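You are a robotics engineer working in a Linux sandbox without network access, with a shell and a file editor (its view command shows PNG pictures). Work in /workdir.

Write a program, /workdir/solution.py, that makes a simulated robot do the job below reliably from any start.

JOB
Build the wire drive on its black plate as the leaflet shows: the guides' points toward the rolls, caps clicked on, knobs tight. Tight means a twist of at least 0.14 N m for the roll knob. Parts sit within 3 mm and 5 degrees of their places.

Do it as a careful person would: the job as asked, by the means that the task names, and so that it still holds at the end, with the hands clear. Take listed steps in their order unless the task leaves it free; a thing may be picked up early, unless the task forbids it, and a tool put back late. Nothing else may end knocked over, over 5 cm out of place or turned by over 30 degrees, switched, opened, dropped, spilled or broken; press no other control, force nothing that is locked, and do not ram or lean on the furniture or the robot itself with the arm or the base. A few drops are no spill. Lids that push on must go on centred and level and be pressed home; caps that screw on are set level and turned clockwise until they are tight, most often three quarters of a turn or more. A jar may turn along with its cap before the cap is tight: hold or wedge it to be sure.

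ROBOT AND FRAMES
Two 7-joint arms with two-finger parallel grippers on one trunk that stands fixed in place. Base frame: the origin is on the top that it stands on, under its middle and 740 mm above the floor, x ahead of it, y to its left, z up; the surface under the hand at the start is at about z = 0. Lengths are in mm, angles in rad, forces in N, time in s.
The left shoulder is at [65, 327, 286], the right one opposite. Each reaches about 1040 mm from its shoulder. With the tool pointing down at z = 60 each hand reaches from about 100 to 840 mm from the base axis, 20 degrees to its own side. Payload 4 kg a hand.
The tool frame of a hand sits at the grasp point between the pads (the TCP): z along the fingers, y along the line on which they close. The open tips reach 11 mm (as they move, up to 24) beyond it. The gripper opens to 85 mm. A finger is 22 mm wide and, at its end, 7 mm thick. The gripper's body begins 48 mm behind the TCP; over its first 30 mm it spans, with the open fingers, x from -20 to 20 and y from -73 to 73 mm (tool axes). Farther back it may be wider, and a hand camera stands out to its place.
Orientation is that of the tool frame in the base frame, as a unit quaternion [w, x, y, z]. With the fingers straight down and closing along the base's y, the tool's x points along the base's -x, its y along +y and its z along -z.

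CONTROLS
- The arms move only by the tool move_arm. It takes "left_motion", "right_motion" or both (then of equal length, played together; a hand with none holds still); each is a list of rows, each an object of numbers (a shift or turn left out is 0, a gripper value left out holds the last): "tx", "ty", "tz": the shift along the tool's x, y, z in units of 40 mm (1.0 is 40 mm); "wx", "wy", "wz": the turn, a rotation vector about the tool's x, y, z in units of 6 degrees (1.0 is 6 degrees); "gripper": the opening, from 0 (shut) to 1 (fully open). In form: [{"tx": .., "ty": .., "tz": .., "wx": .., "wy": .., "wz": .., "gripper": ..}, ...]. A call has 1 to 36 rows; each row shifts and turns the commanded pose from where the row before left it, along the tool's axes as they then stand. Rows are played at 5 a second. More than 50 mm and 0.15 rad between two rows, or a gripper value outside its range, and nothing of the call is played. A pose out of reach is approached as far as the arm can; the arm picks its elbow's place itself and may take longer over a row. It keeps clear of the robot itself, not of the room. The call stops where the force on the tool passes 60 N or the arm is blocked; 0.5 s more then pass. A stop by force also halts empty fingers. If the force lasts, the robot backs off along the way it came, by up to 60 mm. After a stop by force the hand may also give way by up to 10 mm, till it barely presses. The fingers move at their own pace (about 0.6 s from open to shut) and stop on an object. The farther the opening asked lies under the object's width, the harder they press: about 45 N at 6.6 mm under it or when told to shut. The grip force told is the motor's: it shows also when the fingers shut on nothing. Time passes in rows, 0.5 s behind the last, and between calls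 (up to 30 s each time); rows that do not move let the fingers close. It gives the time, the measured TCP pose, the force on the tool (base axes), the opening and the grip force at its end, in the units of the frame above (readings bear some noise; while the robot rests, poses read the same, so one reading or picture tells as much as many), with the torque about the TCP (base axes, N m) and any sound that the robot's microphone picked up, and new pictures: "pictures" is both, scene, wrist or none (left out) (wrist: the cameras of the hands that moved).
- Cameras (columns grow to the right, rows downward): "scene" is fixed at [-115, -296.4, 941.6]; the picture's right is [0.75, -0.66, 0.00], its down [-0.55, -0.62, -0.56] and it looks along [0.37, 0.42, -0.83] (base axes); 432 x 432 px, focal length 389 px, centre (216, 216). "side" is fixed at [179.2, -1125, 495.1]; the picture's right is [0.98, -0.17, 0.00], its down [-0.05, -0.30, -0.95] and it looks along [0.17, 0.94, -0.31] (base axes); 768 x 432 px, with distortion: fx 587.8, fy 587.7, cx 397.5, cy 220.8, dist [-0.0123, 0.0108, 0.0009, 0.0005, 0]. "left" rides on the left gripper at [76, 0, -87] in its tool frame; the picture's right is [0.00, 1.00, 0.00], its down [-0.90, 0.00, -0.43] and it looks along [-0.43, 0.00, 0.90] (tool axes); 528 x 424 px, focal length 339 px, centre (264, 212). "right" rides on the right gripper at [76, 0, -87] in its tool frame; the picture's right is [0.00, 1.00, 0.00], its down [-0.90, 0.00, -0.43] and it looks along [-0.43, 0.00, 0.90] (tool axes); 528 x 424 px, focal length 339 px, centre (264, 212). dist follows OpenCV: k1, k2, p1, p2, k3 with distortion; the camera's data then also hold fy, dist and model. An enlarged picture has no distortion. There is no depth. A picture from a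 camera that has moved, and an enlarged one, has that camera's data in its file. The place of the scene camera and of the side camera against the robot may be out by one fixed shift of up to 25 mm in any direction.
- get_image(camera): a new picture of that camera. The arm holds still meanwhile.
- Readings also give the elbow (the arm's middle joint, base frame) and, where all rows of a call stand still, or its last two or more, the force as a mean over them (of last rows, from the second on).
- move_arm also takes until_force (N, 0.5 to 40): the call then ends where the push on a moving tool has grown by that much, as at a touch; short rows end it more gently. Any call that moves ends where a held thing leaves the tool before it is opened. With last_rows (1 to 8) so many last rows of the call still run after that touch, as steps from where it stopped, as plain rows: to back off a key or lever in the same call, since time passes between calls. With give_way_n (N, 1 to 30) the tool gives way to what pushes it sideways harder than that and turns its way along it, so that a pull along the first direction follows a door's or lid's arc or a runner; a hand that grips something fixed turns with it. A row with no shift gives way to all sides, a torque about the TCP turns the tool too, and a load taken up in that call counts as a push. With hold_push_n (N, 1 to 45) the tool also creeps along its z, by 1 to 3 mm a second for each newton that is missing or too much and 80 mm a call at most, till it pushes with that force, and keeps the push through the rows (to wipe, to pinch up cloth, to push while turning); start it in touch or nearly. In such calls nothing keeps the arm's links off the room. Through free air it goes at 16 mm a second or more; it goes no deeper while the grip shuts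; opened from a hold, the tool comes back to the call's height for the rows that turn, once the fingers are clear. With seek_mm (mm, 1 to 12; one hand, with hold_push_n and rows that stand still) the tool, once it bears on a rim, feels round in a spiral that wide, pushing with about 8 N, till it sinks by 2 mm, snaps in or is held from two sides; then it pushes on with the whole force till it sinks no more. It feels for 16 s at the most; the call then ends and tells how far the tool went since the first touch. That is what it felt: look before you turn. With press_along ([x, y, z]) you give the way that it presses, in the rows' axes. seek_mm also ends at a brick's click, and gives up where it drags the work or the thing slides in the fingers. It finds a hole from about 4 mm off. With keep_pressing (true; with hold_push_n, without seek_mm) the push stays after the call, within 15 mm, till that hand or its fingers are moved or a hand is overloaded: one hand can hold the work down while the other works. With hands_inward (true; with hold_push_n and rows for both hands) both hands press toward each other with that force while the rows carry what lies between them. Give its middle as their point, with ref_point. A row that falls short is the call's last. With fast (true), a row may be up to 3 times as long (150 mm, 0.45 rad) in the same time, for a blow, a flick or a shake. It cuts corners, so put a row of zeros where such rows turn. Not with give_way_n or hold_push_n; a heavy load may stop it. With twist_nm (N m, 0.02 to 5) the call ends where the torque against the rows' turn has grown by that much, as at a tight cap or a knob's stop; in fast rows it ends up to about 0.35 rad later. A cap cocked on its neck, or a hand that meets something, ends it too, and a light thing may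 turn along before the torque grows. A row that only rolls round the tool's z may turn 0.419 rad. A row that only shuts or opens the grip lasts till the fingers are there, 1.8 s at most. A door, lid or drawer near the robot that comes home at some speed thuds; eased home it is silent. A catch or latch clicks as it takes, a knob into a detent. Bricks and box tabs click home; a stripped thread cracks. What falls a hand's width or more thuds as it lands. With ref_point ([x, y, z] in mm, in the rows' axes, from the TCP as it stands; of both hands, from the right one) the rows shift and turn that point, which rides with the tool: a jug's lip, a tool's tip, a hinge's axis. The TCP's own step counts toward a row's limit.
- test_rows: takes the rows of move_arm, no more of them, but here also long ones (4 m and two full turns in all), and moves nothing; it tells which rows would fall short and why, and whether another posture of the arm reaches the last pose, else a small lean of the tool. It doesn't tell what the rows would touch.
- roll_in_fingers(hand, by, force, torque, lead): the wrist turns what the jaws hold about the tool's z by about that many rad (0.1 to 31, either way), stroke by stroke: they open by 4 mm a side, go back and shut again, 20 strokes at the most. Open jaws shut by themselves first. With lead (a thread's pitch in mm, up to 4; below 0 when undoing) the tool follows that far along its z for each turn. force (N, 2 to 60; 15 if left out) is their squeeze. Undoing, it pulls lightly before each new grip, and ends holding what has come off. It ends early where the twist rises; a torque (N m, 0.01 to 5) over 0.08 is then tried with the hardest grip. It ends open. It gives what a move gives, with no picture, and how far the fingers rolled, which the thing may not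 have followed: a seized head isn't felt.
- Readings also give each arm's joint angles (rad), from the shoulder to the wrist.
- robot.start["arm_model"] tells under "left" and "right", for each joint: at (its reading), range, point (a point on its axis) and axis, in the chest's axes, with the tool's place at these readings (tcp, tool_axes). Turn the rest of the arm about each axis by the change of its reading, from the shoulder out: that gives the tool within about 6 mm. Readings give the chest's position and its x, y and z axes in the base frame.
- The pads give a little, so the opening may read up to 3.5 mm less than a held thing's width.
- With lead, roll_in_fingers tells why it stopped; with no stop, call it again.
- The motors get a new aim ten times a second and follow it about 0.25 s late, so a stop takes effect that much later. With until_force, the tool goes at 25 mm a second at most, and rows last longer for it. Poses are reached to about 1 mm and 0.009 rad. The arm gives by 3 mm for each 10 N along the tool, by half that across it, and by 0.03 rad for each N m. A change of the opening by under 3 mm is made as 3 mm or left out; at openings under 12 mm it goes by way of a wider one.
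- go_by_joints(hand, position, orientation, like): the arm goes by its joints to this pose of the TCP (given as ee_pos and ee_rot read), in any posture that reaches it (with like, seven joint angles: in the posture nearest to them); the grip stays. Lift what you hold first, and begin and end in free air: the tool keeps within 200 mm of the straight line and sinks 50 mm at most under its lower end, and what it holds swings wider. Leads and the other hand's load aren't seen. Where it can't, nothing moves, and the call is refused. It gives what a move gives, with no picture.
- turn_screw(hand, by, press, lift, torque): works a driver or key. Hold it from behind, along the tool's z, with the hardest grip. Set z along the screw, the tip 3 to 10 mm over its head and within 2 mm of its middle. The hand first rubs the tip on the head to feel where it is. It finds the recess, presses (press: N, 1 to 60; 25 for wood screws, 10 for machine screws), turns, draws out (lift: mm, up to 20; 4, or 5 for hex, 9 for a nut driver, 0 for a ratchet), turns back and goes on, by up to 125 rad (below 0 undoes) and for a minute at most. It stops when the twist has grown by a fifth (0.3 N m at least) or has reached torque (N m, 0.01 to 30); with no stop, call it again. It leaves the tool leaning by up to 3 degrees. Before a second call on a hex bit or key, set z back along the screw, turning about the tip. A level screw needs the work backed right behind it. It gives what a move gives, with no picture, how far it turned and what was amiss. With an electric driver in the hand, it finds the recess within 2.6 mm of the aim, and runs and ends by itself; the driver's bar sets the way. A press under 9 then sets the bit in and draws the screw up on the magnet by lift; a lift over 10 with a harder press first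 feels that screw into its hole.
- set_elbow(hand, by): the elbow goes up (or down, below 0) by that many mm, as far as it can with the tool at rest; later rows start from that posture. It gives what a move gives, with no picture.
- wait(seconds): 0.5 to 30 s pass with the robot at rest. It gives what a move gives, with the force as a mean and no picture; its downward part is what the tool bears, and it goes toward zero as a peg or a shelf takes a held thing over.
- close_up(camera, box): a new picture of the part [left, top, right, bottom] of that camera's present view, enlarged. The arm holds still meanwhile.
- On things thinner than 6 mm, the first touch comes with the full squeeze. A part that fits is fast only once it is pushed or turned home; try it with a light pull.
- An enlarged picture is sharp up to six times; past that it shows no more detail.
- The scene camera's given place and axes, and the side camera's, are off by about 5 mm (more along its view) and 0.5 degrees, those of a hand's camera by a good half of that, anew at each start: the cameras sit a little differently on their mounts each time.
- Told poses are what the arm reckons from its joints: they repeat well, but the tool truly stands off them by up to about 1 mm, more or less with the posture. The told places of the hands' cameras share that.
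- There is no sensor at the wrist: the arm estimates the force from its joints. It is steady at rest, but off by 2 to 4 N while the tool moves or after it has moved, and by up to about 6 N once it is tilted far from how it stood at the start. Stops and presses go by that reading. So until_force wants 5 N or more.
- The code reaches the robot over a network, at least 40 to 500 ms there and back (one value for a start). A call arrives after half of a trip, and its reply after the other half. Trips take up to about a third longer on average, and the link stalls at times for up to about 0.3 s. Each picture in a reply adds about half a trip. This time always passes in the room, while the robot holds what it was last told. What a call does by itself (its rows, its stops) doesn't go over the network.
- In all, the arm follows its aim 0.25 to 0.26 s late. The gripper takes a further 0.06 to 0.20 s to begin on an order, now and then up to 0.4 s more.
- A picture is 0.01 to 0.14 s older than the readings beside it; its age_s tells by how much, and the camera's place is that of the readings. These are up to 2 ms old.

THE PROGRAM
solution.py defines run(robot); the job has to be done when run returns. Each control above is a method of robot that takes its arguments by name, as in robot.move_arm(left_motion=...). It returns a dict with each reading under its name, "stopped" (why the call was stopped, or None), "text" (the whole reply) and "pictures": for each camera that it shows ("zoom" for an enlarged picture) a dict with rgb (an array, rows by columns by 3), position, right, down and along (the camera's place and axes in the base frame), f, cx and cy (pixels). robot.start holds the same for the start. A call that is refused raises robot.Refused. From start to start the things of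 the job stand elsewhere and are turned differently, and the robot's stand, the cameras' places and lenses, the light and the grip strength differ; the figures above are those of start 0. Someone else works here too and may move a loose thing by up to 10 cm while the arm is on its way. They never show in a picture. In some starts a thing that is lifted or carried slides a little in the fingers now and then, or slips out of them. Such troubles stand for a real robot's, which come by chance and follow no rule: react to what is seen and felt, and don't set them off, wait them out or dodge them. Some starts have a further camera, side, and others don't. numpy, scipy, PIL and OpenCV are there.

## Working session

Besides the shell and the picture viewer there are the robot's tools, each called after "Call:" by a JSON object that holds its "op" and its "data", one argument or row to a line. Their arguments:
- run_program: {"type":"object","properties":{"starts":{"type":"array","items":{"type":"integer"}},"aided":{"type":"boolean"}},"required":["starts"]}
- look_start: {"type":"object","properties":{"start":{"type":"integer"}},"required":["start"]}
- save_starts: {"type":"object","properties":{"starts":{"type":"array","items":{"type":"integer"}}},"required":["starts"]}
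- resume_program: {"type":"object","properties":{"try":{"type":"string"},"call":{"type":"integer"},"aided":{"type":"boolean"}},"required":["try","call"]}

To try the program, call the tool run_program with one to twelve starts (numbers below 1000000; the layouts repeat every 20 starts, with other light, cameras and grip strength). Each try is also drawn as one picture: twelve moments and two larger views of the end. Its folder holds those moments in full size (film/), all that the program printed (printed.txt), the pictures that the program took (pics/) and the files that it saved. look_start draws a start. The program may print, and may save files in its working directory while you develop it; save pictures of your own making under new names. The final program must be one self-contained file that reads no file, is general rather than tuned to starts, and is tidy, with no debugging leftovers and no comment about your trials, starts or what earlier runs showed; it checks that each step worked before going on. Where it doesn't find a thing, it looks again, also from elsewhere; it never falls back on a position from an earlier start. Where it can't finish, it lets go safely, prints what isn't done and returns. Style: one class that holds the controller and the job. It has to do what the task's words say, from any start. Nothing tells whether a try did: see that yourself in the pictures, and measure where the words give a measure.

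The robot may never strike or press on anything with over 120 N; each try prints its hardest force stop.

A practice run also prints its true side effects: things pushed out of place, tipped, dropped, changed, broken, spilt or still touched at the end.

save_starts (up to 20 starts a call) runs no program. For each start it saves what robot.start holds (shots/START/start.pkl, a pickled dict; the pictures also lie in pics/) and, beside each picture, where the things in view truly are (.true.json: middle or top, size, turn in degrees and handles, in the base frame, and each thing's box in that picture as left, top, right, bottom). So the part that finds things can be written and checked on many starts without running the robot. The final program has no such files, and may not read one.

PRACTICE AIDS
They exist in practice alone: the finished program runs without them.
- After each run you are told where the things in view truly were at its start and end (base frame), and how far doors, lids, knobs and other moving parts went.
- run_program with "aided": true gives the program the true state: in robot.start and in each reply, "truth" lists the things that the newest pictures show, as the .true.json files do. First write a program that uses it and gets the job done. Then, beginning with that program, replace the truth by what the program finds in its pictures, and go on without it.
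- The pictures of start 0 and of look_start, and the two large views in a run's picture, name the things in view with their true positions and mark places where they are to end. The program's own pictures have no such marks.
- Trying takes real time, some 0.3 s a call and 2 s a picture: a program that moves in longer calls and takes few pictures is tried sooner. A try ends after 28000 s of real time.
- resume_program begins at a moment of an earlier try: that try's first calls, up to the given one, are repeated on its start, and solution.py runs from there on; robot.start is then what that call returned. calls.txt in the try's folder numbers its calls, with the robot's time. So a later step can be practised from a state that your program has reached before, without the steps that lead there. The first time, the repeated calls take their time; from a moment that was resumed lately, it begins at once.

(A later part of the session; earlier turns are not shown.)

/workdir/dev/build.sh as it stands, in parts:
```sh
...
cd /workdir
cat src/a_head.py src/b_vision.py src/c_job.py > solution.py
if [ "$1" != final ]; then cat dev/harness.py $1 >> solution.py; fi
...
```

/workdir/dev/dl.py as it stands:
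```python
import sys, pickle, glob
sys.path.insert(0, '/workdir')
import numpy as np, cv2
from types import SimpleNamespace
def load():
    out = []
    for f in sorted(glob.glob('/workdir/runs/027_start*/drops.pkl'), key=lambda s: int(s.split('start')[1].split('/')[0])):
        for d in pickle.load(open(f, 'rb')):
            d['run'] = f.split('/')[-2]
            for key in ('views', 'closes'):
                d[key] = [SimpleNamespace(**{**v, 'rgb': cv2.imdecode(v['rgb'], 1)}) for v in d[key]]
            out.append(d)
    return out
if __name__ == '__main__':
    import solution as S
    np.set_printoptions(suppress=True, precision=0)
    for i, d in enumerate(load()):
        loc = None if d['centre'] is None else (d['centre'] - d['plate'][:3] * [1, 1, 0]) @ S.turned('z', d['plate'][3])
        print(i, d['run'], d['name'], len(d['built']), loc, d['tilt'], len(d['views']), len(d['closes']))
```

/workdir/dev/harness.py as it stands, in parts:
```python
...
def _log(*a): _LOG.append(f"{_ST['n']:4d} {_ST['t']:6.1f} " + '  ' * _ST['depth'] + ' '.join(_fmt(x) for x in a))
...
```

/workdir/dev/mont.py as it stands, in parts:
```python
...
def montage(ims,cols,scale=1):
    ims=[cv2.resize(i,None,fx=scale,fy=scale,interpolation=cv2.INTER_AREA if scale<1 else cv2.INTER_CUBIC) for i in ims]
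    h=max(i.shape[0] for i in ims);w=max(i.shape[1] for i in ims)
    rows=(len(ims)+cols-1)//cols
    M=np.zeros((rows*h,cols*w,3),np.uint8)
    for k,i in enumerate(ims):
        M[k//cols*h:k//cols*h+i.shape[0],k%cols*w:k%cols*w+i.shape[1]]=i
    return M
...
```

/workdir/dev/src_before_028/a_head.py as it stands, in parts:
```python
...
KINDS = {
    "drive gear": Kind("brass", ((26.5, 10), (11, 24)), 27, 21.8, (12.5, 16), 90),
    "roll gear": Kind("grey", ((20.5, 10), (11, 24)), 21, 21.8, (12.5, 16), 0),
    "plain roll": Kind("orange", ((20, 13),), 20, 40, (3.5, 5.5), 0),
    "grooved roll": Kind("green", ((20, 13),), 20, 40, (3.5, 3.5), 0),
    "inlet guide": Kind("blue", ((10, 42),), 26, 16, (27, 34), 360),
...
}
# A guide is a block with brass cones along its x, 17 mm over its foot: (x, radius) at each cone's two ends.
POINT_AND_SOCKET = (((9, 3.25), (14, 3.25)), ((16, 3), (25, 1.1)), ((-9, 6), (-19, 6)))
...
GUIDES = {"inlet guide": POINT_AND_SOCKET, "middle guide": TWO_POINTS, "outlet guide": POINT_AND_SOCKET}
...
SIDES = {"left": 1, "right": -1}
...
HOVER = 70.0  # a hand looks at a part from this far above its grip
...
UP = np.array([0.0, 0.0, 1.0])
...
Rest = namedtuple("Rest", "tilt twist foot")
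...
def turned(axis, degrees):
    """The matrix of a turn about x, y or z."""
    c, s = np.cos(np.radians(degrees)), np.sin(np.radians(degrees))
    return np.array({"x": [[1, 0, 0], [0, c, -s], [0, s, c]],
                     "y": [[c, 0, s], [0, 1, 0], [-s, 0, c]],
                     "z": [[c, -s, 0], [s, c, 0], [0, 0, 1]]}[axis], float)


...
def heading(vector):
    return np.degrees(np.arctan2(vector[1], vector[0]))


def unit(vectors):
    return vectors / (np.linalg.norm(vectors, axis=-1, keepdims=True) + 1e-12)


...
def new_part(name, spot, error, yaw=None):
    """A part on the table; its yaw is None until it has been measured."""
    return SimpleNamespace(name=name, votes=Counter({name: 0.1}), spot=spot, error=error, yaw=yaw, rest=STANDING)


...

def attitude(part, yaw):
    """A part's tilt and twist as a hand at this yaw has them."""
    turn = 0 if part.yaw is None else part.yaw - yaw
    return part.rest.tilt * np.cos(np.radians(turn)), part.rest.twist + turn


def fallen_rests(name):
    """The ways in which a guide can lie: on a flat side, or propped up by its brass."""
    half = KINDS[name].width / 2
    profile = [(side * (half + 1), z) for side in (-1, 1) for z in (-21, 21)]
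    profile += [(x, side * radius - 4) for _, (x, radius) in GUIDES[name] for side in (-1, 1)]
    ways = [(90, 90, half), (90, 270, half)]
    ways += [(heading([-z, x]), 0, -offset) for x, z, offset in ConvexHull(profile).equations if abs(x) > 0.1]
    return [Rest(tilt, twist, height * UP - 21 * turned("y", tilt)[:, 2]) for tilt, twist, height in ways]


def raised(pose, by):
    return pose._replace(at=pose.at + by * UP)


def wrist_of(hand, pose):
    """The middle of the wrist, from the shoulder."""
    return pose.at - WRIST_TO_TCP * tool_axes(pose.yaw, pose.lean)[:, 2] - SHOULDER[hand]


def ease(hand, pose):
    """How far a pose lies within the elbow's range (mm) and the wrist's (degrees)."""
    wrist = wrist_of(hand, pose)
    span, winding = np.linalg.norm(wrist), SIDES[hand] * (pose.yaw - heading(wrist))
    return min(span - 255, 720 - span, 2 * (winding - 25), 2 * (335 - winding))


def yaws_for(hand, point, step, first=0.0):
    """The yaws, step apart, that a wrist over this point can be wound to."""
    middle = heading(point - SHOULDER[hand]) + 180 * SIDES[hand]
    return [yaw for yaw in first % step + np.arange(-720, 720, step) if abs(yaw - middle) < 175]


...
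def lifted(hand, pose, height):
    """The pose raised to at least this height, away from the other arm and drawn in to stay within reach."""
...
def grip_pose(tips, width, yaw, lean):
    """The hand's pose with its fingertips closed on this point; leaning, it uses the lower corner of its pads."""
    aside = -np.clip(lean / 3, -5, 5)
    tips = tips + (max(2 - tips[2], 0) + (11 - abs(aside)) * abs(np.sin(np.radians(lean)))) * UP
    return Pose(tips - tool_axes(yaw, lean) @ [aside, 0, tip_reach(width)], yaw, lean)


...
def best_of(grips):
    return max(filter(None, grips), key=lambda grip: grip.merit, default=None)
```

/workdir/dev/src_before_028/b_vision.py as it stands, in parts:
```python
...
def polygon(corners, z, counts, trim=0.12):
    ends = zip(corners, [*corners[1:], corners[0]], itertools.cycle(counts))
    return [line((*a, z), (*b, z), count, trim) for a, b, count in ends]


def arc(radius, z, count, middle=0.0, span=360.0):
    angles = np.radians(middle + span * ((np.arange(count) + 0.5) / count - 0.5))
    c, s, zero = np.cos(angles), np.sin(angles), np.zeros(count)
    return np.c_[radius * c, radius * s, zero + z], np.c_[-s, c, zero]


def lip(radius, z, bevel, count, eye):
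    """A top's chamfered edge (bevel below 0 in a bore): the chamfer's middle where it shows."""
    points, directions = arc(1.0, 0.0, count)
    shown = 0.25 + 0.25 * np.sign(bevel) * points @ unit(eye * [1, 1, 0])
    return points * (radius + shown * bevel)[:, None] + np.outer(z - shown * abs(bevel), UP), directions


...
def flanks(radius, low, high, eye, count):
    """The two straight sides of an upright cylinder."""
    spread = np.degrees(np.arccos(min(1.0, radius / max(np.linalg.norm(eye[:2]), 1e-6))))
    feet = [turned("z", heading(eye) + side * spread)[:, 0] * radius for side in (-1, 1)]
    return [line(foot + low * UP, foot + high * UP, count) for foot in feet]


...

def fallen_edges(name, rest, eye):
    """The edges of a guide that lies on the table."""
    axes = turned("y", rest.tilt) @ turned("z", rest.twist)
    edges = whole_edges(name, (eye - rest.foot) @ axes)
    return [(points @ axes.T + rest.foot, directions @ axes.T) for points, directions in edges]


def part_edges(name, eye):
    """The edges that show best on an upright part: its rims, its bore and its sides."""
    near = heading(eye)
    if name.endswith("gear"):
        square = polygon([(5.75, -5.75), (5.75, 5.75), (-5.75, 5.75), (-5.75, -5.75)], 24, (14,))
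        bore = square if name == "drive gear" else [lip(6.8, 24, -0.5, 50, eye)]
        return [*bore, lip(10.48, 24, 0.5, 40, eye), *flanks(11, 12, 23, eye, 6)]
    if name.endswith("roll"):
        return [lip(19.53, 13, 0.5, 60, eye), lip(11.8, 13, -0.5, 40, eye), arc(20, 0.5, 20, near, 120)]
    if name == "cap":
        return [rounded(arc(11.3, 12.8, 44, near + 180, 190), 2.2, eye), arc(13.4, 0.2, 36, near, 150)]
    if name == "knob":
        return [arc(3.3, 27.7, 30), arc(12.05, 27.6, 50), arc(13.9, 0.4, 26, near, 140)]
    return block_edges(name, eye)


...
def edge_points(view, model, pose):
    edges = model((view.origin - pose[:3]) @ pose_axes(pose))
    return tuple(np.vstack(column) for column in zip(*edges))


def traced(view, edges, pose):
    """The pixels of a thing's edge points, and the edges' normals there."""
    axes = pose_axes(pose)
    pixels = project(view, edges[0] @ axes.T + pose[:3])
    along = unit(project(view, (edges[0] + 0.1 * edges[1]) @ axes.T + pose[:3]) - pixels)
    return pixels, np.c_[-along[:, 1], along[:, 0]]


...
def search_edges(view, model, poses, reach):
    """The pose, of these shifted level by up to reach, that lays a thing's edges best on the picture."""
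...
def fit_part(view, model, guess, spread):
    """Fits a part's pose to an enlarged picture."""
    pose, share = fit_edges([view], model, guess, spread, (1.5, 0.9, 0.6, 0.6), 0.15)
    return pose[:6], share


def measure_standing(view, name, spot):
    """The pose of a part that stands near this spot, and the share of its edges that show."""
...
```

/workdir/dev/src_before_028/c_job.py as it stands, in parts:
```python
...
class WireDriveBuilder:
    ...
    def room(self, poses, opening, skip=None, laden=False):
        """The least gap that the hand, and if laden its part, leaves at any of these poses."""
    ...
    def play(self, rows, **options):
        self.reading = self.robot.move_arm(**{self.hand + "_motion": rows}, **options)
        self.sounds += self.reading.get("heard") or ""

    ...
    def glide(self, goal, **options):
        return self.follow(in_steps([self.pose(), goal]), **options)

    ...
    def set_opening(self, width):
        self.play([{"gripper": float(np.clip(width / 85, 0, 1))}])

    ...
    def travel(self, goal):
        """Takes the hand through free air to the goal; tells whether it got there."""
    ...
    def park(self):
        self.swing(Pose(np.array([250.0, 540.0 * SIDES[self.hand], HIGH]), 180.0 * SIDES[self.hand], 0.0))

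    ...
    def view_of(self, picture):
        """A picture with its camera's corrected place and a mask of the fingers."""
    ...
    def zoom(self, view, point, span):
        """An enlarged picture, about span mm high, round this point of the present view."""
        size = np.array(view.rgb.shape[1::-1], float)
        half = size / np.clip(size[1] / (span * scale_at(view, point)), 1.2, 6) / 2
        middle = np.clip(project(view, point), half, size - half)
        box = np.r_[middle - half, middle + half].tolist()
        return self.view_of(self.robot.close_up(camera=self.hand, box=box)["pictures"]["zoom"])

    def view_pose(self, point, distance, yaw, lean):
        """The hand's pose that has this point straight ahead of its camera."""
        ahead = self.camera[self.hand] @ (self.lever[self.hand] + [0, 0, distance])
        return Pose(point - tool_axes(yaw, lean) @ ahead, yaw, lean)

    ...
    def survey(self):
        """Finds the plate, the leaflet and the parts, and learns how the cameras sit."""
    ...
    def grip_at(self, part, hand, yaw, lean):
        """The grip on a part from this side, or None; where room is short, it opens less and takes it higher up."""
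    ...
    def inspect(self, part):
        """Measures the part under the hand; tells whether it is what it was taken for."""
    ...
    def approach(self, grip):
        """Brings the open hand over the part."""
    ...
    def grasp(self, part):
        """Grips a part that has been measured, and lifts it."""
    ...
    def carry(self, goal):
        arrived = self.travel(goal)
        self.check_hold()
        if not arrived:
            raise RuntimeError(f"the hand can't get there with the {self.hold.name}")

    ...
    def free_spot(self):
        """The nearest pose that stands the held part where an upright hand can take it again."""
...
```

View /workdir/dev/m1.png

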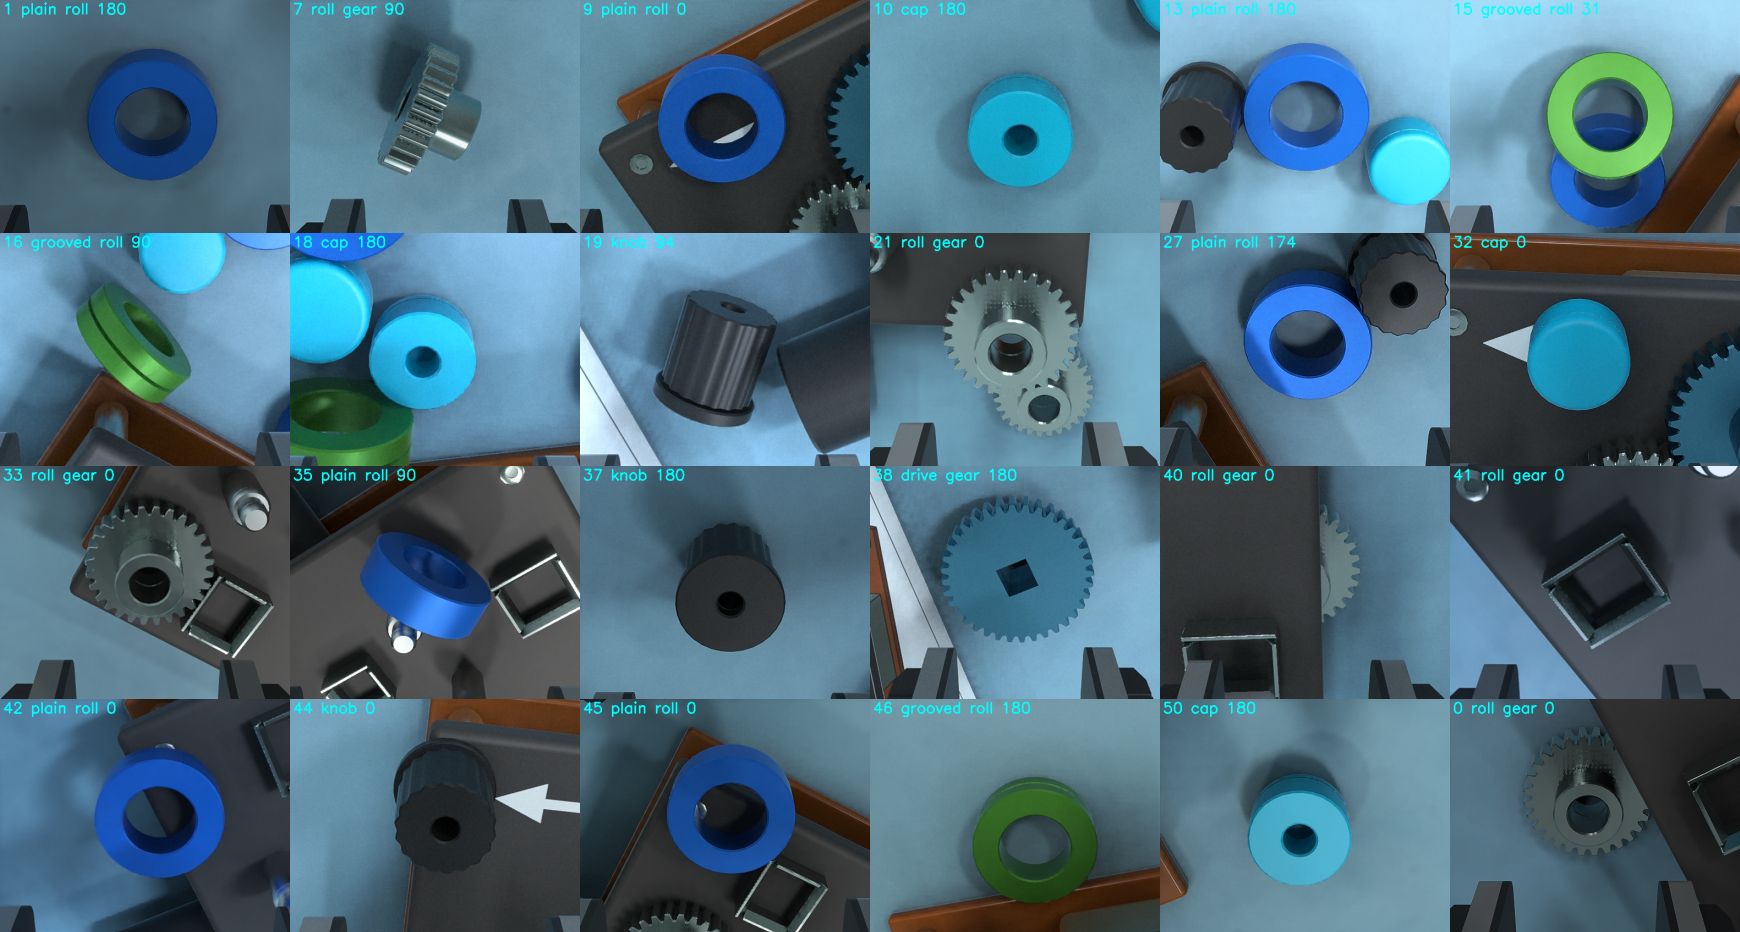

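```bash
cd /workdir; python3 - <<'EOF'
import re
p='src/a_head.py'; s=open(p).read()
old=s[s.index('def attitude(part, yaw):'):s.index('def raised(pose, by):')]
new='''def attitude(part, yaw):
    """A part's tilt and twist as a hand at this yaw has them."""
    turn = 0 if part.yaw is None else part.yaw - yaw
    axis = turned("z", turn) @ turned("y", part.rest.tilt)[:, 2]
    return heading(axis[[2, 0]]), part.rest.twist + turn


def fallen_rests(name):
    """The ways in which a part can lie: on a side of its outline or, if it is round, upside down."""
    kind, middle = KINDS[name], KINDS[name].body[-1][1] / 2
    if name in GUIDES:
        profile = [(side * (kind.width / 2 + 1), z) for side in (-1, 1) for z in (-middle, middle)]
        profile += [(x, side * radius - 4) for _, (x, radius) in GUIDES[name] for side in (-1, 1)]
        ways = [(90, 90, kind.width / 2), (90, 270, kind.width / 2)]
    else:
        profile = [(0, z) for z in (-middle, middle)]
        profile += [(radius, z - middle) for radius, top in kind.body for z in (0, top)]
        ways = [] if name.endswith("roll") else [(180, 0, middle)]  # a roll is the same either way up
    ways += [(heading([-z, x]), 0, -offset) for x, z, offset in ConvexHull(profile).equations
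             if abs(x) > 0.1 and offset < -1]
    return [Rest(tilt, twist, height * UP - middle * turned("y", tilt)[:, 2]) for tilt, twist, height in ways]


'''
s=s.replace(old,new); open(p,'w').write(s)
p='src/b_vision.py'; s=open(p).read()
old=s[s.index('def fallen_edges(name, rest, eye):'):s.index('def part_edges(name, eye):')]
new='''def round_edges(name, eye):
    """The rims and sides of a round part, seen from any side: those that its own body doesn't hide."""
    body, bore, edges, low = KINDS[name].body, BORES.get(name), [], 0
    for radius, top in body:
        edges += [arc(radius - 0.2, z, 48) for z in (low, top) if z in (0, top)] + flanks(radius, low, top, eye, 8)
        low = top
    for z in (0,) if name == "cap" else (0, low):
        edges += [arc(bore, z, 36)] if bore else polygon(SQUARE, z, (9,))
    points, directions = (np.vstack(column) for column in zip(*edges))
    x, y, z = (points[:, None] + unit(eye - points)[:, None] * np.arange(1.0, 45)[:, None]).T
    shown = ~np.any([(np.hypot(x, y) < radius - 0.3) & (z > 0) & (z < top) for radius, top in body], axis=(0, 1))
    return [(points[shown], directions[shown])]


def fallen_edges(name, rest, eye):
    """The edges of a part that has fallen over."""
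    axes = turned("y", rest.tilt) @ turned("z", rest.twist)
    edges = (whole_edges if name in GUIDES else round_edges)(name, (eye - rest.foot) @ axes)
    return [(points @ axes.T + rest.foot, directions @ axes.T) for points, directions in edges]


'''
s=s.replace(old,new)
s=s.replace('''        square = polygon([(5.75, -5.75), (5.75, 5.75), (-5.75, 5.75), (-5.75, -5.75)], 24, (14,))
        bore = square if name == "drive gear" else [lip(6.8, 24, -0.5, 50, eye)]
''','''        bore = polygon(SQUARE, 24, (14,)) if name == "drive gear" else [lip(BORES[name], 24, -0.5, 50, eye)]
''')
open(p,'w').write(s)
p='src/a_head.py'; s=open(p).read()
s=s.replace('''# A guide is a block with brass''','''BORES = {"roll gear": 6.8, "plain roll": 11.8, "grooved roll": 11.8, "cap": 4.3, "knob": 3.3}  # their radii
SQUARE = ((5.75, -5.75), (5.75, 5.75), (-5.75, 5.75), (-5.75, -5.75))  # the drive gear's bore
# A guide is a block with brass''')
open(p,'w').write(s)
EOF
dev/build.sh final; cat dev/vis.py | head -30
cat > /tmp/e1.py <<'EOF'
import sys,time; sys.path.insert(0,'/workdir/dev')
from dl import *
import solution as S
from functools import partial
from mont import montage
np.set_printoptions(suppress=True,precision=1,linewidth=200)
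for n in S.KINDS: print(n,[(round(r.tilt),r.twist,r.foot) for r in S.fallen_rests(n)])
D=load(); rng=np.random.default_rng(0)
ims=[]
for i,d in enumerate(D):
    if d['name'] in S.GUIDES or i in (40,41): continue
    for v in d['closes']:
        lev=50 if d['centre'][2]>45 else 0
        spot=np.r_[d['centre'][:2]+rng.normal(0,2.5,2),lev]
        t=time.time()
        pose,share=S.measure_standing(v,d['name'],spot)
        res=[]
        poses=[np.r_[spot, yaw, 0, 0] for yaw in range(0, 360, 6)]
        for rest in S.fallen_rests(d['name']):
            model = partial(S.fallen_edges, d['name'], rest)
            p,sh=S.fit_part(v, model, S.search_edges(v, model, poses, (9, 9)), [2, 2, 0.5, 5])
            res.append((sh,rest.tilt,p,model))
        best=max(res,key=lambda r:r[0])
        print(i,d['name'],d['tilt'],lev,'stand %.2f'%share,(pose[:2]-d['centre'][:2]),'|',' '.join('%d:%.2f'%(r[1],r[0]) for r in res),best[2][:2]-d['centre'][:2],'%.1fs'%(time.time()-t))
        if d['tilt'] and not (d['name'].endswith('roll') and d['tilt']>170):
            im=v.rgb[...,::-1].copy()
            px=S.traced(v,S.edge_points(v,best[3],best[2]),best[2])[0]
            for q in px: cv2.circle(im,(int(q[0]),int(q[1])),2,(255,0,255),-1)
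            cv2.putText(im,f"{i} {d['tilt']} -> {best[1]:.0f} {best[0]:.2f}",(5,25),0,0.9,(255,255,0),2); ims.append(im)
cv2.imwrite('/workdir/dev/m1.png',montage(ims,5,.65))
EOF
python3 /tmp/e1.py
```

```text
1439 solution.py
import sys,pickle,json,time,glob,os; sys.path.insert(0,'/workdir/dev')
from functools import partial
exec(open('/workdir/src/a_head.py').read()+open('/workdir/src/b_vision.py').read())
from mont import montage
np.set_printoptions(suppress=True,precision=2,linewidth=170)
CAMERA_AT, CAMERA_PITCH = np.array([76.4, 0.0, -86.8]), 25.45
NAME={'plain feed roll':'plain roll','grooved feed roll':'grooved roll','inlet wire guide':'inlet guide','middle wire guide':'middle guide','outlet wire guide':'outlet guide','axle cap':'cap','roll knob':'knob','drive gear':'drive gear','roll gear':'roll gear'}
def load(f): return pickle.load(open(f,'rb'))
def mk(p,opening=85,mount=np.zeros(6)):
    U,_,V=np.linalg.svd(np.array([p['right'],p['down'],p['along']],float).T)
    v=SimpleNamespace(rgb=p['rgb'],origin=np.array(p['position'],float),axes=U@V,f=p['f'],centre=np.array([p['cx'],p['cy']]))
    cam=turned('y',-CAMERA_PITCH)@turned('z',90); R=v.axes@cam.T; at=v.origin-R@CAMERA_AT
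    v=remounted(v,np.array(mount,float))
    v.fingers=shadow_of(v,*[b@R.T+at for b in finger_solids(opening)]); v.colours=colour_masks(v); v.hidden=v.fingers.copy()
    return v
def paint(v):
    o=np.zeros_like(v.rgb)
    for k,c in dict(table=(90,110,130),brass=(0,120,180),grey=(200,200,200),green=(0,255,0),blue=(255,0,0),red=(0,0,255),orange=(0,128,255),yellow=(0,255,255)).items(): o[getattr(v.colours,k)]=c
    o[v.hidden]//=2
    return o
def truth(s): return [(NAME[t['name']],np.array([*t['centre'][:2],0.]),t['yaw']) for t in json.load(open(f'/workdir/shots/{s%20}/pics/000_scene.true.json'))['things']]
def overlay(v,model,pose,mount=None):
    o=np.ascontiguousarray(v.rgb[...,::-1]).copy()
    if mount is not None: v=remounted(v,mount)
    px,_=traced(v,edge_points(v,model,pose),pose)
    for p in px:
        if abs(p).max()<5000: cv2.circle(o,tuple(np.round((p-.5)*8).astype(int)),10,(255,0,255),-1,cv2.LINE_AA,3)
    return o
def outline(im,mask,c=(0,255,0)):
    im=np.ascontiguousarray(im).copy()
drive gear [(180, 0, array([-0.,  0., 24.])), (90, 0, array([-12. ,   0. ,  26.5])), (138, 0, array([-8. ,  0. , 25.2]))]
roll gear [(180, 0, array([-0.,  0., 24.])), (90, 0, array([-12. ,   0. ,  20.5])), (124, 0, array([-9.9,  0. , 22.6]))]
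plain roll [(90, 0, array([-6.5,  0. , 20. ]))]
grooved roll [(90, 0, array([-6.5,  0. , 20. ]))]
inlet guide [(90, 90, array([-21.,   0.,   8.])), (90, 270, array([-21.,   0.,   8.])), (45, 0, array([-14.8,   0. ,   6.3])), (-90, 0, array([21.,  0., 19.])), (-118, 0, array([18.6,  0. , 27.5])), (-48, 0, array([15.5,  0. ,  6.7])), (90, 0, array([-21.,   0.,  25.])), (124, 0, array([-17.5,   0. ,  30.8]))]
middle guide [(90, 90, array([-21.,   0.,   6.])), (90, 270, array([-21.,   0.,   6.])), (-53, 0, array([16.8,  0. ,  5.6])), (-90, 0, array([21.,  0., 19.])), (-117, 0, array([18.8,  0. , 25.1])), (53, 0, array([-16.8,   0. ,   5.6])), (90, 0, array([-21.,   0.,  19.])), (117, 0, array([-18.8,   0. ,  25.1]))]
outlet guide [(90, 90, array([-21.,   0.,   8.])), (90, 270, array([-21.,   0.,   8.])), (45, 0, array([-14.8,   0. ,   6.3])), (-90, 0, array([21.,  0., 19.])), (-118, 0, array([18.6,  0. , 27.5])), (-48, 0, array([15.5,  0. ,  6.7])), (90, 0, array([-21.,   0.,  25.])), (124, 0, array([-17.5,   0. ,  30.8]))]
cap [(180, 0, array([-0.,  0., 15.])), (90, 0, array([-7.5,  0. , 13.5]))]
knob [(180, 0, array([-0.,  0., 28.])), (90, 0, array([-14.,   0.,  14.])), (93, 0, array([-14. ,   0. ,  14.2]))]
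0 roll gear 0 0 stand 0.98 [-0.5  0.8] | 180:0.49 90:0.52 124:0.34 [-4.8  0. ] 5.1s
0 roll gear 0 0 stand 0.99 [ 0.1 -0.3] | 180:0.57 90:0.63 124:0.67 [ 2.7 -2.5] 4.2s
1 plain roll 180 0 stand 0.97 [-0.7  0.3] | 90:0.29 [-2.1 -2.5] 1.2s
1 plain roll 180 0 stand 1.00 [-0.3  0.2] | 90:0.35 [ 2.8 -0.7] 1.3s
2 plain roll 0 0 stand 0.93 [0.3 0.9] | 90:0.49 [ 1.  -1.8] 1.3s
2 plain roll 0 0 stand 1.00 [-0.1  0. ] | 90:0.38 [-6.   5.3] 1.3s
6 cap 0 0 stand 1.00 [-0.1  0.7] | 180:0.72 90:0.59 [ 0.1 -0. ] 2.1s
6 cap 0 0 stand 0.97 [ 0.3 -0. ] | 180:0.67 90:0.58 [0.5 0. ] 2.4s
7 roll gear 90 0 stand 0.70 [ 5.  -4.9] | 180:0.60 90:0.70 124:0.64 [-0.6  0.3] 4.2s
7 roll gear 90 0 stand 0.74 [ 1.4 -1.5] | 180:0.69 90:0.73 124:0.70 [-0.3  1. ] 4.5s
8 roll gear 0 0 stand 0.84 [0.5 0.9] | 180:0.57 90:0.67 124:0.49 [-8.  -0.6] 4.3s
8 roll gear 0 0 stand 0.81 [1.5 0.7] | 180:0.72 90:0.59 124:0.63 [1.5 0.6] 4.5s
9 plain roll 0 50 stand 0.93 [0.6 0.6] | 90:0.75 [-1.8  0.6] 1.3s
9 plain roll 0 50 stand 0.83 [ 0.8 -0. ] | 90:0.74 [-3.6  7. ] 1.2s
10 cap 180 0 stand 1.00 [1.1 0.4] | 180:0.87 90:0.53 [0.2 0.4] 2.3s
10 cap 180 0 stand 0.95 [0.8 0.4] | 180:0.81 90:0.58 [ 0.9 -0.3] 2.4s
11 cap 0 0 stand 1.00 [0.6 0.6] | 180:0.72 90:0.36 [0.5 0.6] 2.3s
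11 cap 0 0 stand 1.00 [ 0.9 -0.2] | 180:0.63 90:0.44 [ 1.  -0.3] 2.5s
12 knob 0 0 stand 0.98 [0.9 1.3] | 180:0.57 90:0.42 93:0.44 [-0.5  1.7] 4.8s
12 knob 0 0 stand 0.98 [1.1 0.4] | 180:0.57 90:0.35 93:0.59 [4.  4.2] 4.9s
13 plain roll 180 0 stand 0.97 [-0.4 -0.1] | 90:0.48 [-1.1 -1.6] 1.3s
13 plain roll 180 0 stand 0.87 [-0.5 -0.3] | 90:0.50 [ 0.2 -0.6] 1.2s
14 plain roll 0 0 stand 0.95 [ 0.3 -0.7] | 90:0.52 [-0.4 -0.6] 1.3s
14 plain roll 0 0 stand 0.90 [ 0.1 -0.5] | 90:0.42 [ 3.5 -1.8] 1.2s
15 grooved roll 31 0 stand 0.42 [2.8 1.8] | 90:0.48 [-0.9 -1.6] 1.1s
15 grooved roll 31 0 stand 0.39 [-0.7  4.4] | 90:0.56 [ 3.5 -2. ] 1.1s
16 grooved roll 90 0 stand 0.55 [-4.3  5.5] | 90:0.92 [ 0.1 -0.3] 1.2s
16 grooved roll 90 0 stand 0.60 [-0.7  0.2] | 90:0.87 [ 0.1 -0.3] 1.1s
17 cap 0 0 stand 1.00 [ 0.8 -0.6] | 180:0.67 90:0.56 [ 1. -1.] 1.1s
17 cap 0 0 stand 1.00 [ 1.  -0.5] | 180:0.67 90:0.65 [ 1.4 -0.4] 1.4s
18 cap 180 0 stand 0.99 [0.8 0.1] | 180:0.95 90:0.55 [ 0.6 -0.7] 1.6s
18 cap 180 0 stand 0.95 [ 0.4 -0.5] | 180:0.85 90:0.66 [ 1.  -0.4] 1.4s
19 knob 94 0 stand 0.71 [ 4.6 -2.1] | 180:0.72 90:0.81 93:0.91 [ 1.1 -0.3] 3.2s
19 knob 94 0 stand 0.75 [ 1.9 -4.2] | 180:0.72 90:0.67 93:0.87 [ 1.1 -0.4] 3.9s
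20 roll gear 0 0 stand 0.94 [-0.9 -0.1] | 180:0.46 90:0.43 124:0.56 [ 2.4 -2.6] 3.5s
20 roll gear 0 0 stand 0.95 [0.2 0.1] | 180:0.59 90:0.58 124:0.63 [4.3 2.3] 3.2s
21 roll gear 0 50 stand 0.93 [-0.9  0.1] | 180:0.53 90:0.56 124:0.49 [-4.8 -2.7] 3.3s
21 roll gear 0 50 stand 0.86 [-0.1 -0.2] | 180:0.42 90:0.51 124:0.47 [ 7.3 -6. ] 3.3s
22 roll gear 0 0 stand 0.89 [-0.8  0.2] | 180:0.45 90:0.58 124:0.34 [ 3.3 -4.3] 2.6s
22 roll gear 0 0 stand 0.99 [-0.2  0.2] | 180:0.57 90:0.43 124:0.64 [3.4 2.4] 3.2s
23 plain roll 0 0 stand 0.93 [-0.2 -0.2] | 90:0.27 [-0.8  0.4] 1.0s
23 plain roll 0 0 stand 0.97 [0.1 0.1] | 90:0.35 [ 5.5 -9.7] 1.0s
27 plain roll 174 0 stand 0.83 [-1.1  0.4] | 90:0.43 [1.7 0.7] 1.0s
27 plain roll 174 0 stand 0.79 [-0.3 -0.6] | 90:0.63 [5.9 9.3] 1.0s
28 grooved roll 0 0 stand 0.94 [ 0.2 -0.2] | 90:0.55 [ 0.6 -2.9] 1.0s
28 grooved roll 0 0 stand 1.00 [-0.  -0.1] | 90:0.40 [2.5 0.8] 1.0s
31 cap 0 0 stand 1.00 [ 0.  -0.6] | 180:0.67 90:0.34 [ 0.2 -1.3] 1.8s
31 cap 0 0 stand 1.00 [ 0.5 -0.2] | 180:0.61 90:0.47 [1.  0.2] 1.9s
32 cap 0 50 stand 1.00 [0.6 0.5] | 180:0.81 90:0.47 [0.5 0.6] 1.8s
32 cap 0 50 stand 0.99 [0.4 0.6] | 180:0.72 90:0.52 [0.5 0.2] 1.6s
33 roll gear 0 50 stand 0.84 [ 0.5 -0.4] | 180:0.57 90:0.63 124:0.63 [1.3 0.2] 2.3s
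33 roll gear 0 50 stand 0.86 [ 0.6 -0.5] | 180:0.64 90:0.54 124:0.60 [ 0.2 -0.6] 2.2s
34 roll gear 0 0 stand 0.84 [ 0.8 -0. ] | 180:0.60 90:0.50 124:0.60 [ 9.2 -4.5] 1.8s
34 roll gear 0 0 stand 0.84 [0.9 0.7] | 180:0.52 90:0.50 124:0.46 [5.8 9.7] 1.7s
35 plain roll 90 50 stand 0.36 [-5.5  2. ] | 90:0.96 [-0.2  0.4] 0.5s
35 plain roll 90 50 stand 0.47 [5.5 0.8] | 90:0.93 [-0.   0.1] 0.5s
37 knob 180 0 stand 0.57 [0.4 1. ] | 180:0.86 90:0.45 93:0.55 [-0.4 -0.9] 2.0s
38 drive gear 180 0 stand 0.60 [ 0.1 -0.9] | 180:0.75 90:0.49 137:0.53 [-1. -1.] 1.7s
38 drive gear 180 0 stand 0.52 [ 0.4 -0.5] | 180:0.68 90:0.37 137:0.43 [ 0.4 -0.6] 1.7s
39 roll gear 0 0 stand 0.99 [-0.6 -0.5] | 180:0.53 90:0.46 124:0.43 [-0.4 -0.5] 1.7s
39 roll gear 0 0 stand 0.95 [ 0.2 -1.1] | 180:0.49 90:0.56 124:0.61 [ 0.1 -2.5] 1.7s
42 plain roll 0 50 stand 0.87 [-0.1  0.5] | 90:0.45 [-2.2  5.2] 0.5s
42 plain roll 0 50 stand 1.00 [-0.8  0.7] | 90:0.46 [ 1.1 -6. ] 0.5s
43 grooved roll 0 0 stand 0.99 [-0.3  0.4] | 90:0.41 [-10.8  -4.7] 0.5s
43 grooved roll 0 0 stand 1.00 [-0.3  0.2] | 90:0.60 [ 6.9 -8.6] 0.5s
44 knob 0 50 stand 1.00 [-0.6 -0.5] | 180:0.51 90:0.52 93:0.55 [4.4 1.6] 2.0s
44 knob 0 50 stand 0.93 [-0.1 -0.4] | 180:0.55 90:0.55 93:0.61 [ 2.7 -4.5] 2.1s
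45 plain roll 0 50 stand 0.83 [-0.2  0.8] | 90:0.56 [ 3.3 -0. ] 0.5s
45 plain roll 0 50 stand 0.99 [-1.4  0.9] | 90:0.48 [ 5.3 10.9] 0.5s
46 grooved roll 180 0 stand 0.97 [-0.4  0.1] | 90:0.44 [-3.1 -1. ] 0.5s
46 grooved roll 180 0 stand 0.98 [0.4 0.6] | 90:0.52 [ 3.1 -2.7] 0.5s
47 grooved roll 180 0 stand 0.99 [ 0.6 -0.4] | 90:0.40 [-0.9  1. ] 0.5s
47 grooved roll 180 0 stand 0.93 [ 0.9 -0.3] | 90:0.42 [ 2.7 -3.2] 0.5s
50 cap 180 0 stand 0.99 [-1.   0.9] | 180:0.99 90:0.50 [-0.7  0.8] 0.8s
50 cap 180 0 stand 0.94 [-1.5 -0.1] | 180:0.92 90:0.39 [-1.3  0.7] 0.8s
```

View /workdir/dev/m1.png

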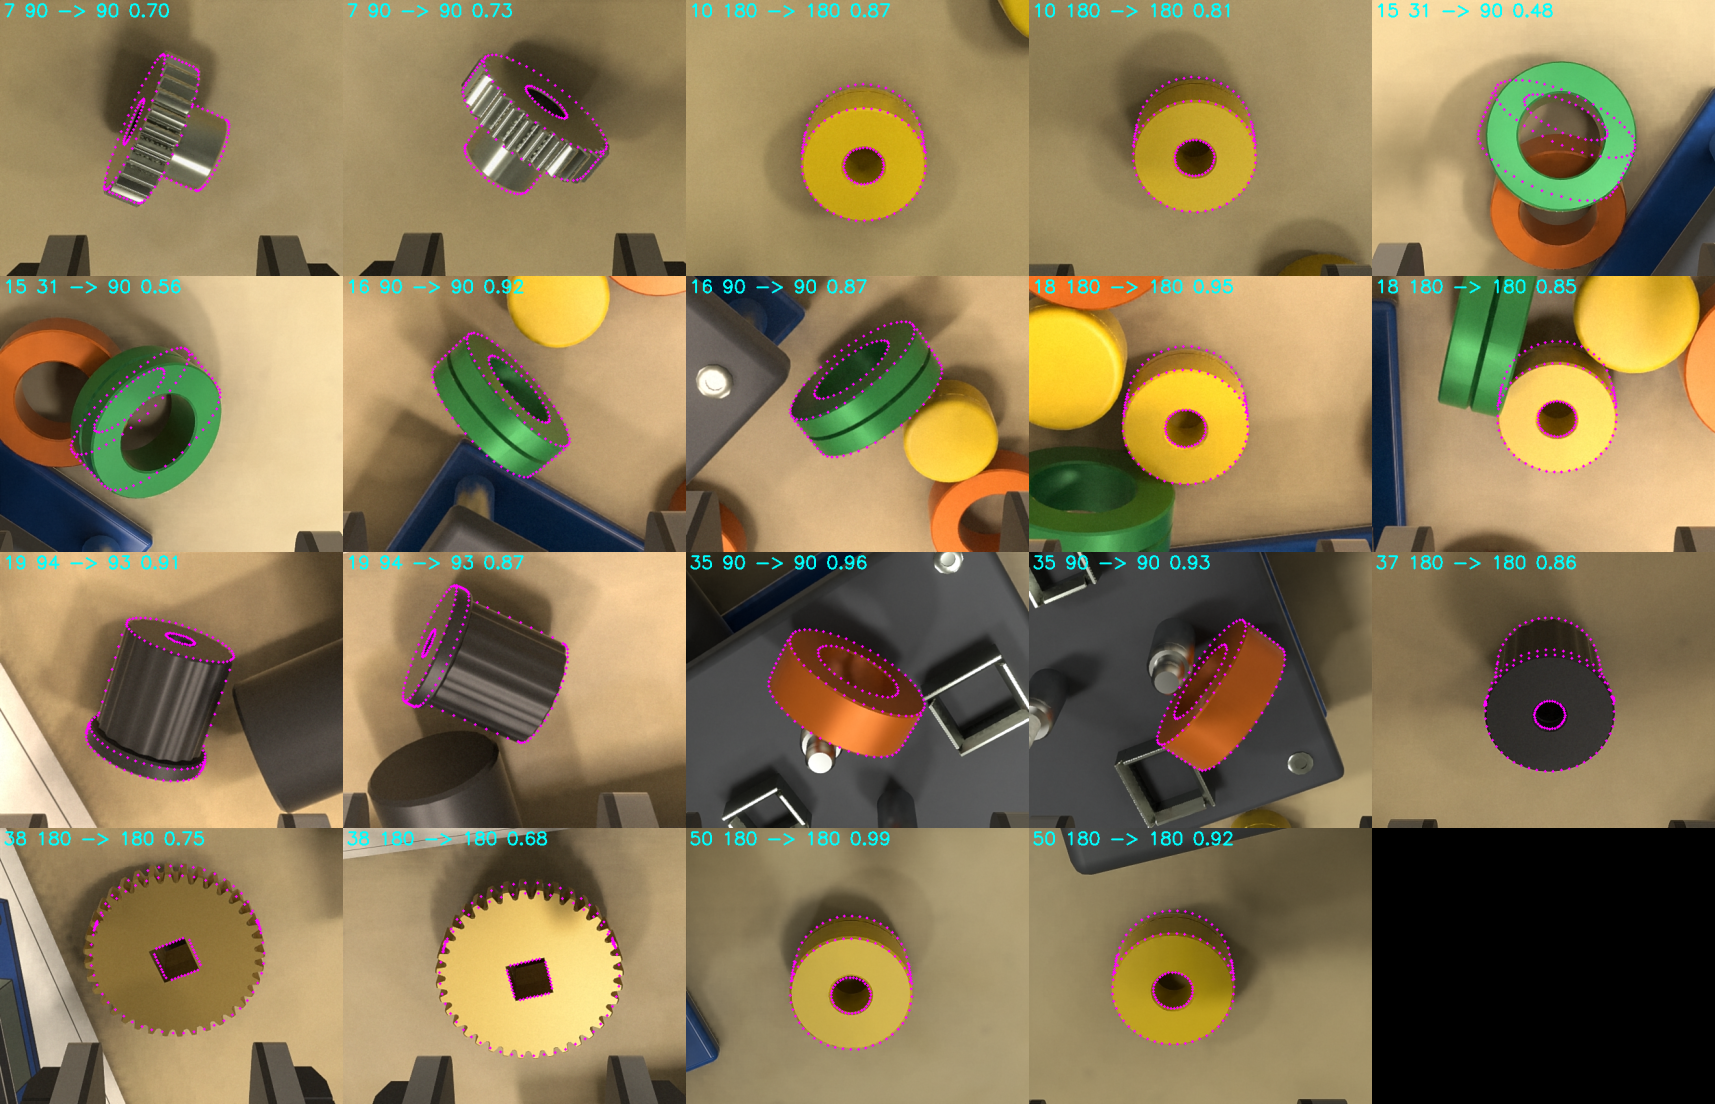

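```bash
cd /workdir; cat > dev/x_tumble.py <<'EOF'
_TRUE = {'drive gear': 'drive gear', 'roll gear': 'roll gear', 'plain roll': 'plain feed roll', 'grooved roll': 'grooved feed roll', 'inlet guide': 'inlet wire guide',
         'middle guide': 'middle wire guide', 'outlet guide': 'outlet wire guide', 'cap': 'axle cap', 'knob': 'roll knob'}
def _keep(v): return {**{k: x for k, x in vars(v).items() if k not in ('colours', 'hidden')}, 'rgb': cv2.imencode('.png', v.rgb)[1]}
def _tumble(b):
    """lets parts fall from a leaning hand, some onto other parts, and records how they look"""
    b.survey(); data = []
    rng = np.random.default_rng(int(b.plate[0] * 100 + b.robot.start['right_ee_pos'][0] * 10) + 1)
    for kind in ['drive gear', 'roll gear', 'roll gear', 'roll gear', 'roll gear', 'cap', 'cap', 'knob', 'knob', 'plain roll', 'grooved roll']:
        try:
            grips = [b.grip_at(p, h, y, l) for p in b.loose if p.name == kind and p.yaw is None and not getattr(p, 'used', 0) and all(np.linalg.norm((p.spot - d['centre'])[:2]) > 40 for d in data if d['centre'] is not None) for h in SIDES for y in yaws_for(h, p.spot, 30) for l in (30,)]
            grip = best_of(grips)
            if grip is None: continue
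            b.approach(grip)
            if not b.inspect(grip.part) or grip.part.name != kind: continue
            g = b.grip_at(grip.part, grip.hand, grip.pose.yaw, 30)
            if g is None: continue
            b.grip_on = lambda *a: g
            try: b.grasp(grip.part)
            finally: del b.grip_on
            true_lean = b.hold.lean
            b.hold = b.hold._replace(lean=rng.choice([-50, -45, -35]))
            spot, pose = b.free_spot()
            others = [p for p in b.loose if np.linalg.norm(p.spot - spot) < 120 and p.name not in GUIDES and p.name != 'knob']
            if others and rng.random() < 0.3:
                o = others[int(rng.integers(len(others)))]
                pose = pose._replace(at=pose.at - spot + o.spot + unit(spot - o.spot) * (KINDS[o.name].reach + rng.uniform(0, 8)) + 25 * UP)
                pose = pose._replace(lean=rng.uniform(0, 30))
            b.carry(raised(pose, HOVER + 10))
            b.glide(raised(pose, rng.uniform(22, 45)))
            b.play([{'gripper': 1}] * 6); b.hold = None
            b.glide(raised(pose, 90))
            views = []; truth = []
            for yaw in sorted(yaws_for(b.hand, spot, 30), key=lambda y: abs(y - pose.yaw))[:4]:
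                vp = b.view_pose(spot, 340, yaw, 25)
                if ease(b.hand, vp) > 20 and b.room([vp], 85) > 25 and b.travel(vp):
                    rep = b.robot.get_image(camera=b.hand); truth += rep['truth']; views.append(_keep(b.view_of(rep['pictures'][b.hand]))); break
            known = [p.spot for p in b.loose if p.name == kind] + [d['centre'] for d in data if d['name'] == kind and d['centre'] is not None]
            new = sorted([t for t in truth if t['name'] == _TRUE[kind] and all(np.linalg.norm((t['centre'] - s)[:2]) > 8 for s in known)], key=lambda t: np.linalg.norm(t['centre'] - spot))
            d = dict(name=kind, views=views, plate=b.plate, leaflet=b.leaflet, built=[], centre=np.array(new[0]['centre']) if new else None, tilt=new[0]['tilt'] if new else None, closes=[], loose=[(p.name, p.spot) for p in b.loose])
            data.append(d); print(kind, d['centre'], d['tilt'])
            if new:
                b.set_opening(KINDS[kind].width + 10)
                poses = [raised(grip_pose(d['centre'] * [1, 1, 0] + KINDS[kind].tips[0] * UP, 30, yaw, 0), HOVER) for yaw in yaws_for(b.hand, d['centre'], 100, rng.uniform(0, 100))]
                for pose in [p for p in poses if ease(b.hand, p) > 0 and b.room([p], 50) > 5][:2]:
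                    if b.travel(pose):
                        v = b.view_of(b.robot.get_image(camera=b.hand)['pictures'][b.hand]); d['views'].append(_keep(v))
                        d['closes'].append(_keep(b.zoom(v, d['centre'] + rng.normal(0, 3, 3), 2 * KINDS[kind].reach + 30)))
                part = new_part(kind, d['centre'] * [1, 1, 0], 3.0, 0.0); b.loose.append(part)
                b.glide(lifted(b.hand, b.pose(), 170))
        except RuntimeError as e:
            _log('sabotage failed', e); b.hold = None; b.set_opening(85); b.glide(lifted(b.hand, b.pose(), 170))
    _pk.dump(data, open('drops.pkl', 'wb'))
    b.park()
_MAIN = '_tumble(b)'
EOF
cat dev/src_before_028/a_head.py dev/src_before_028/b_vision.py dev/src_before_028/c_job.py dev/harness.py dev/x_tumble.py > solution.py; python3 -m py_compile solution.py
```

```text
(no output)
```

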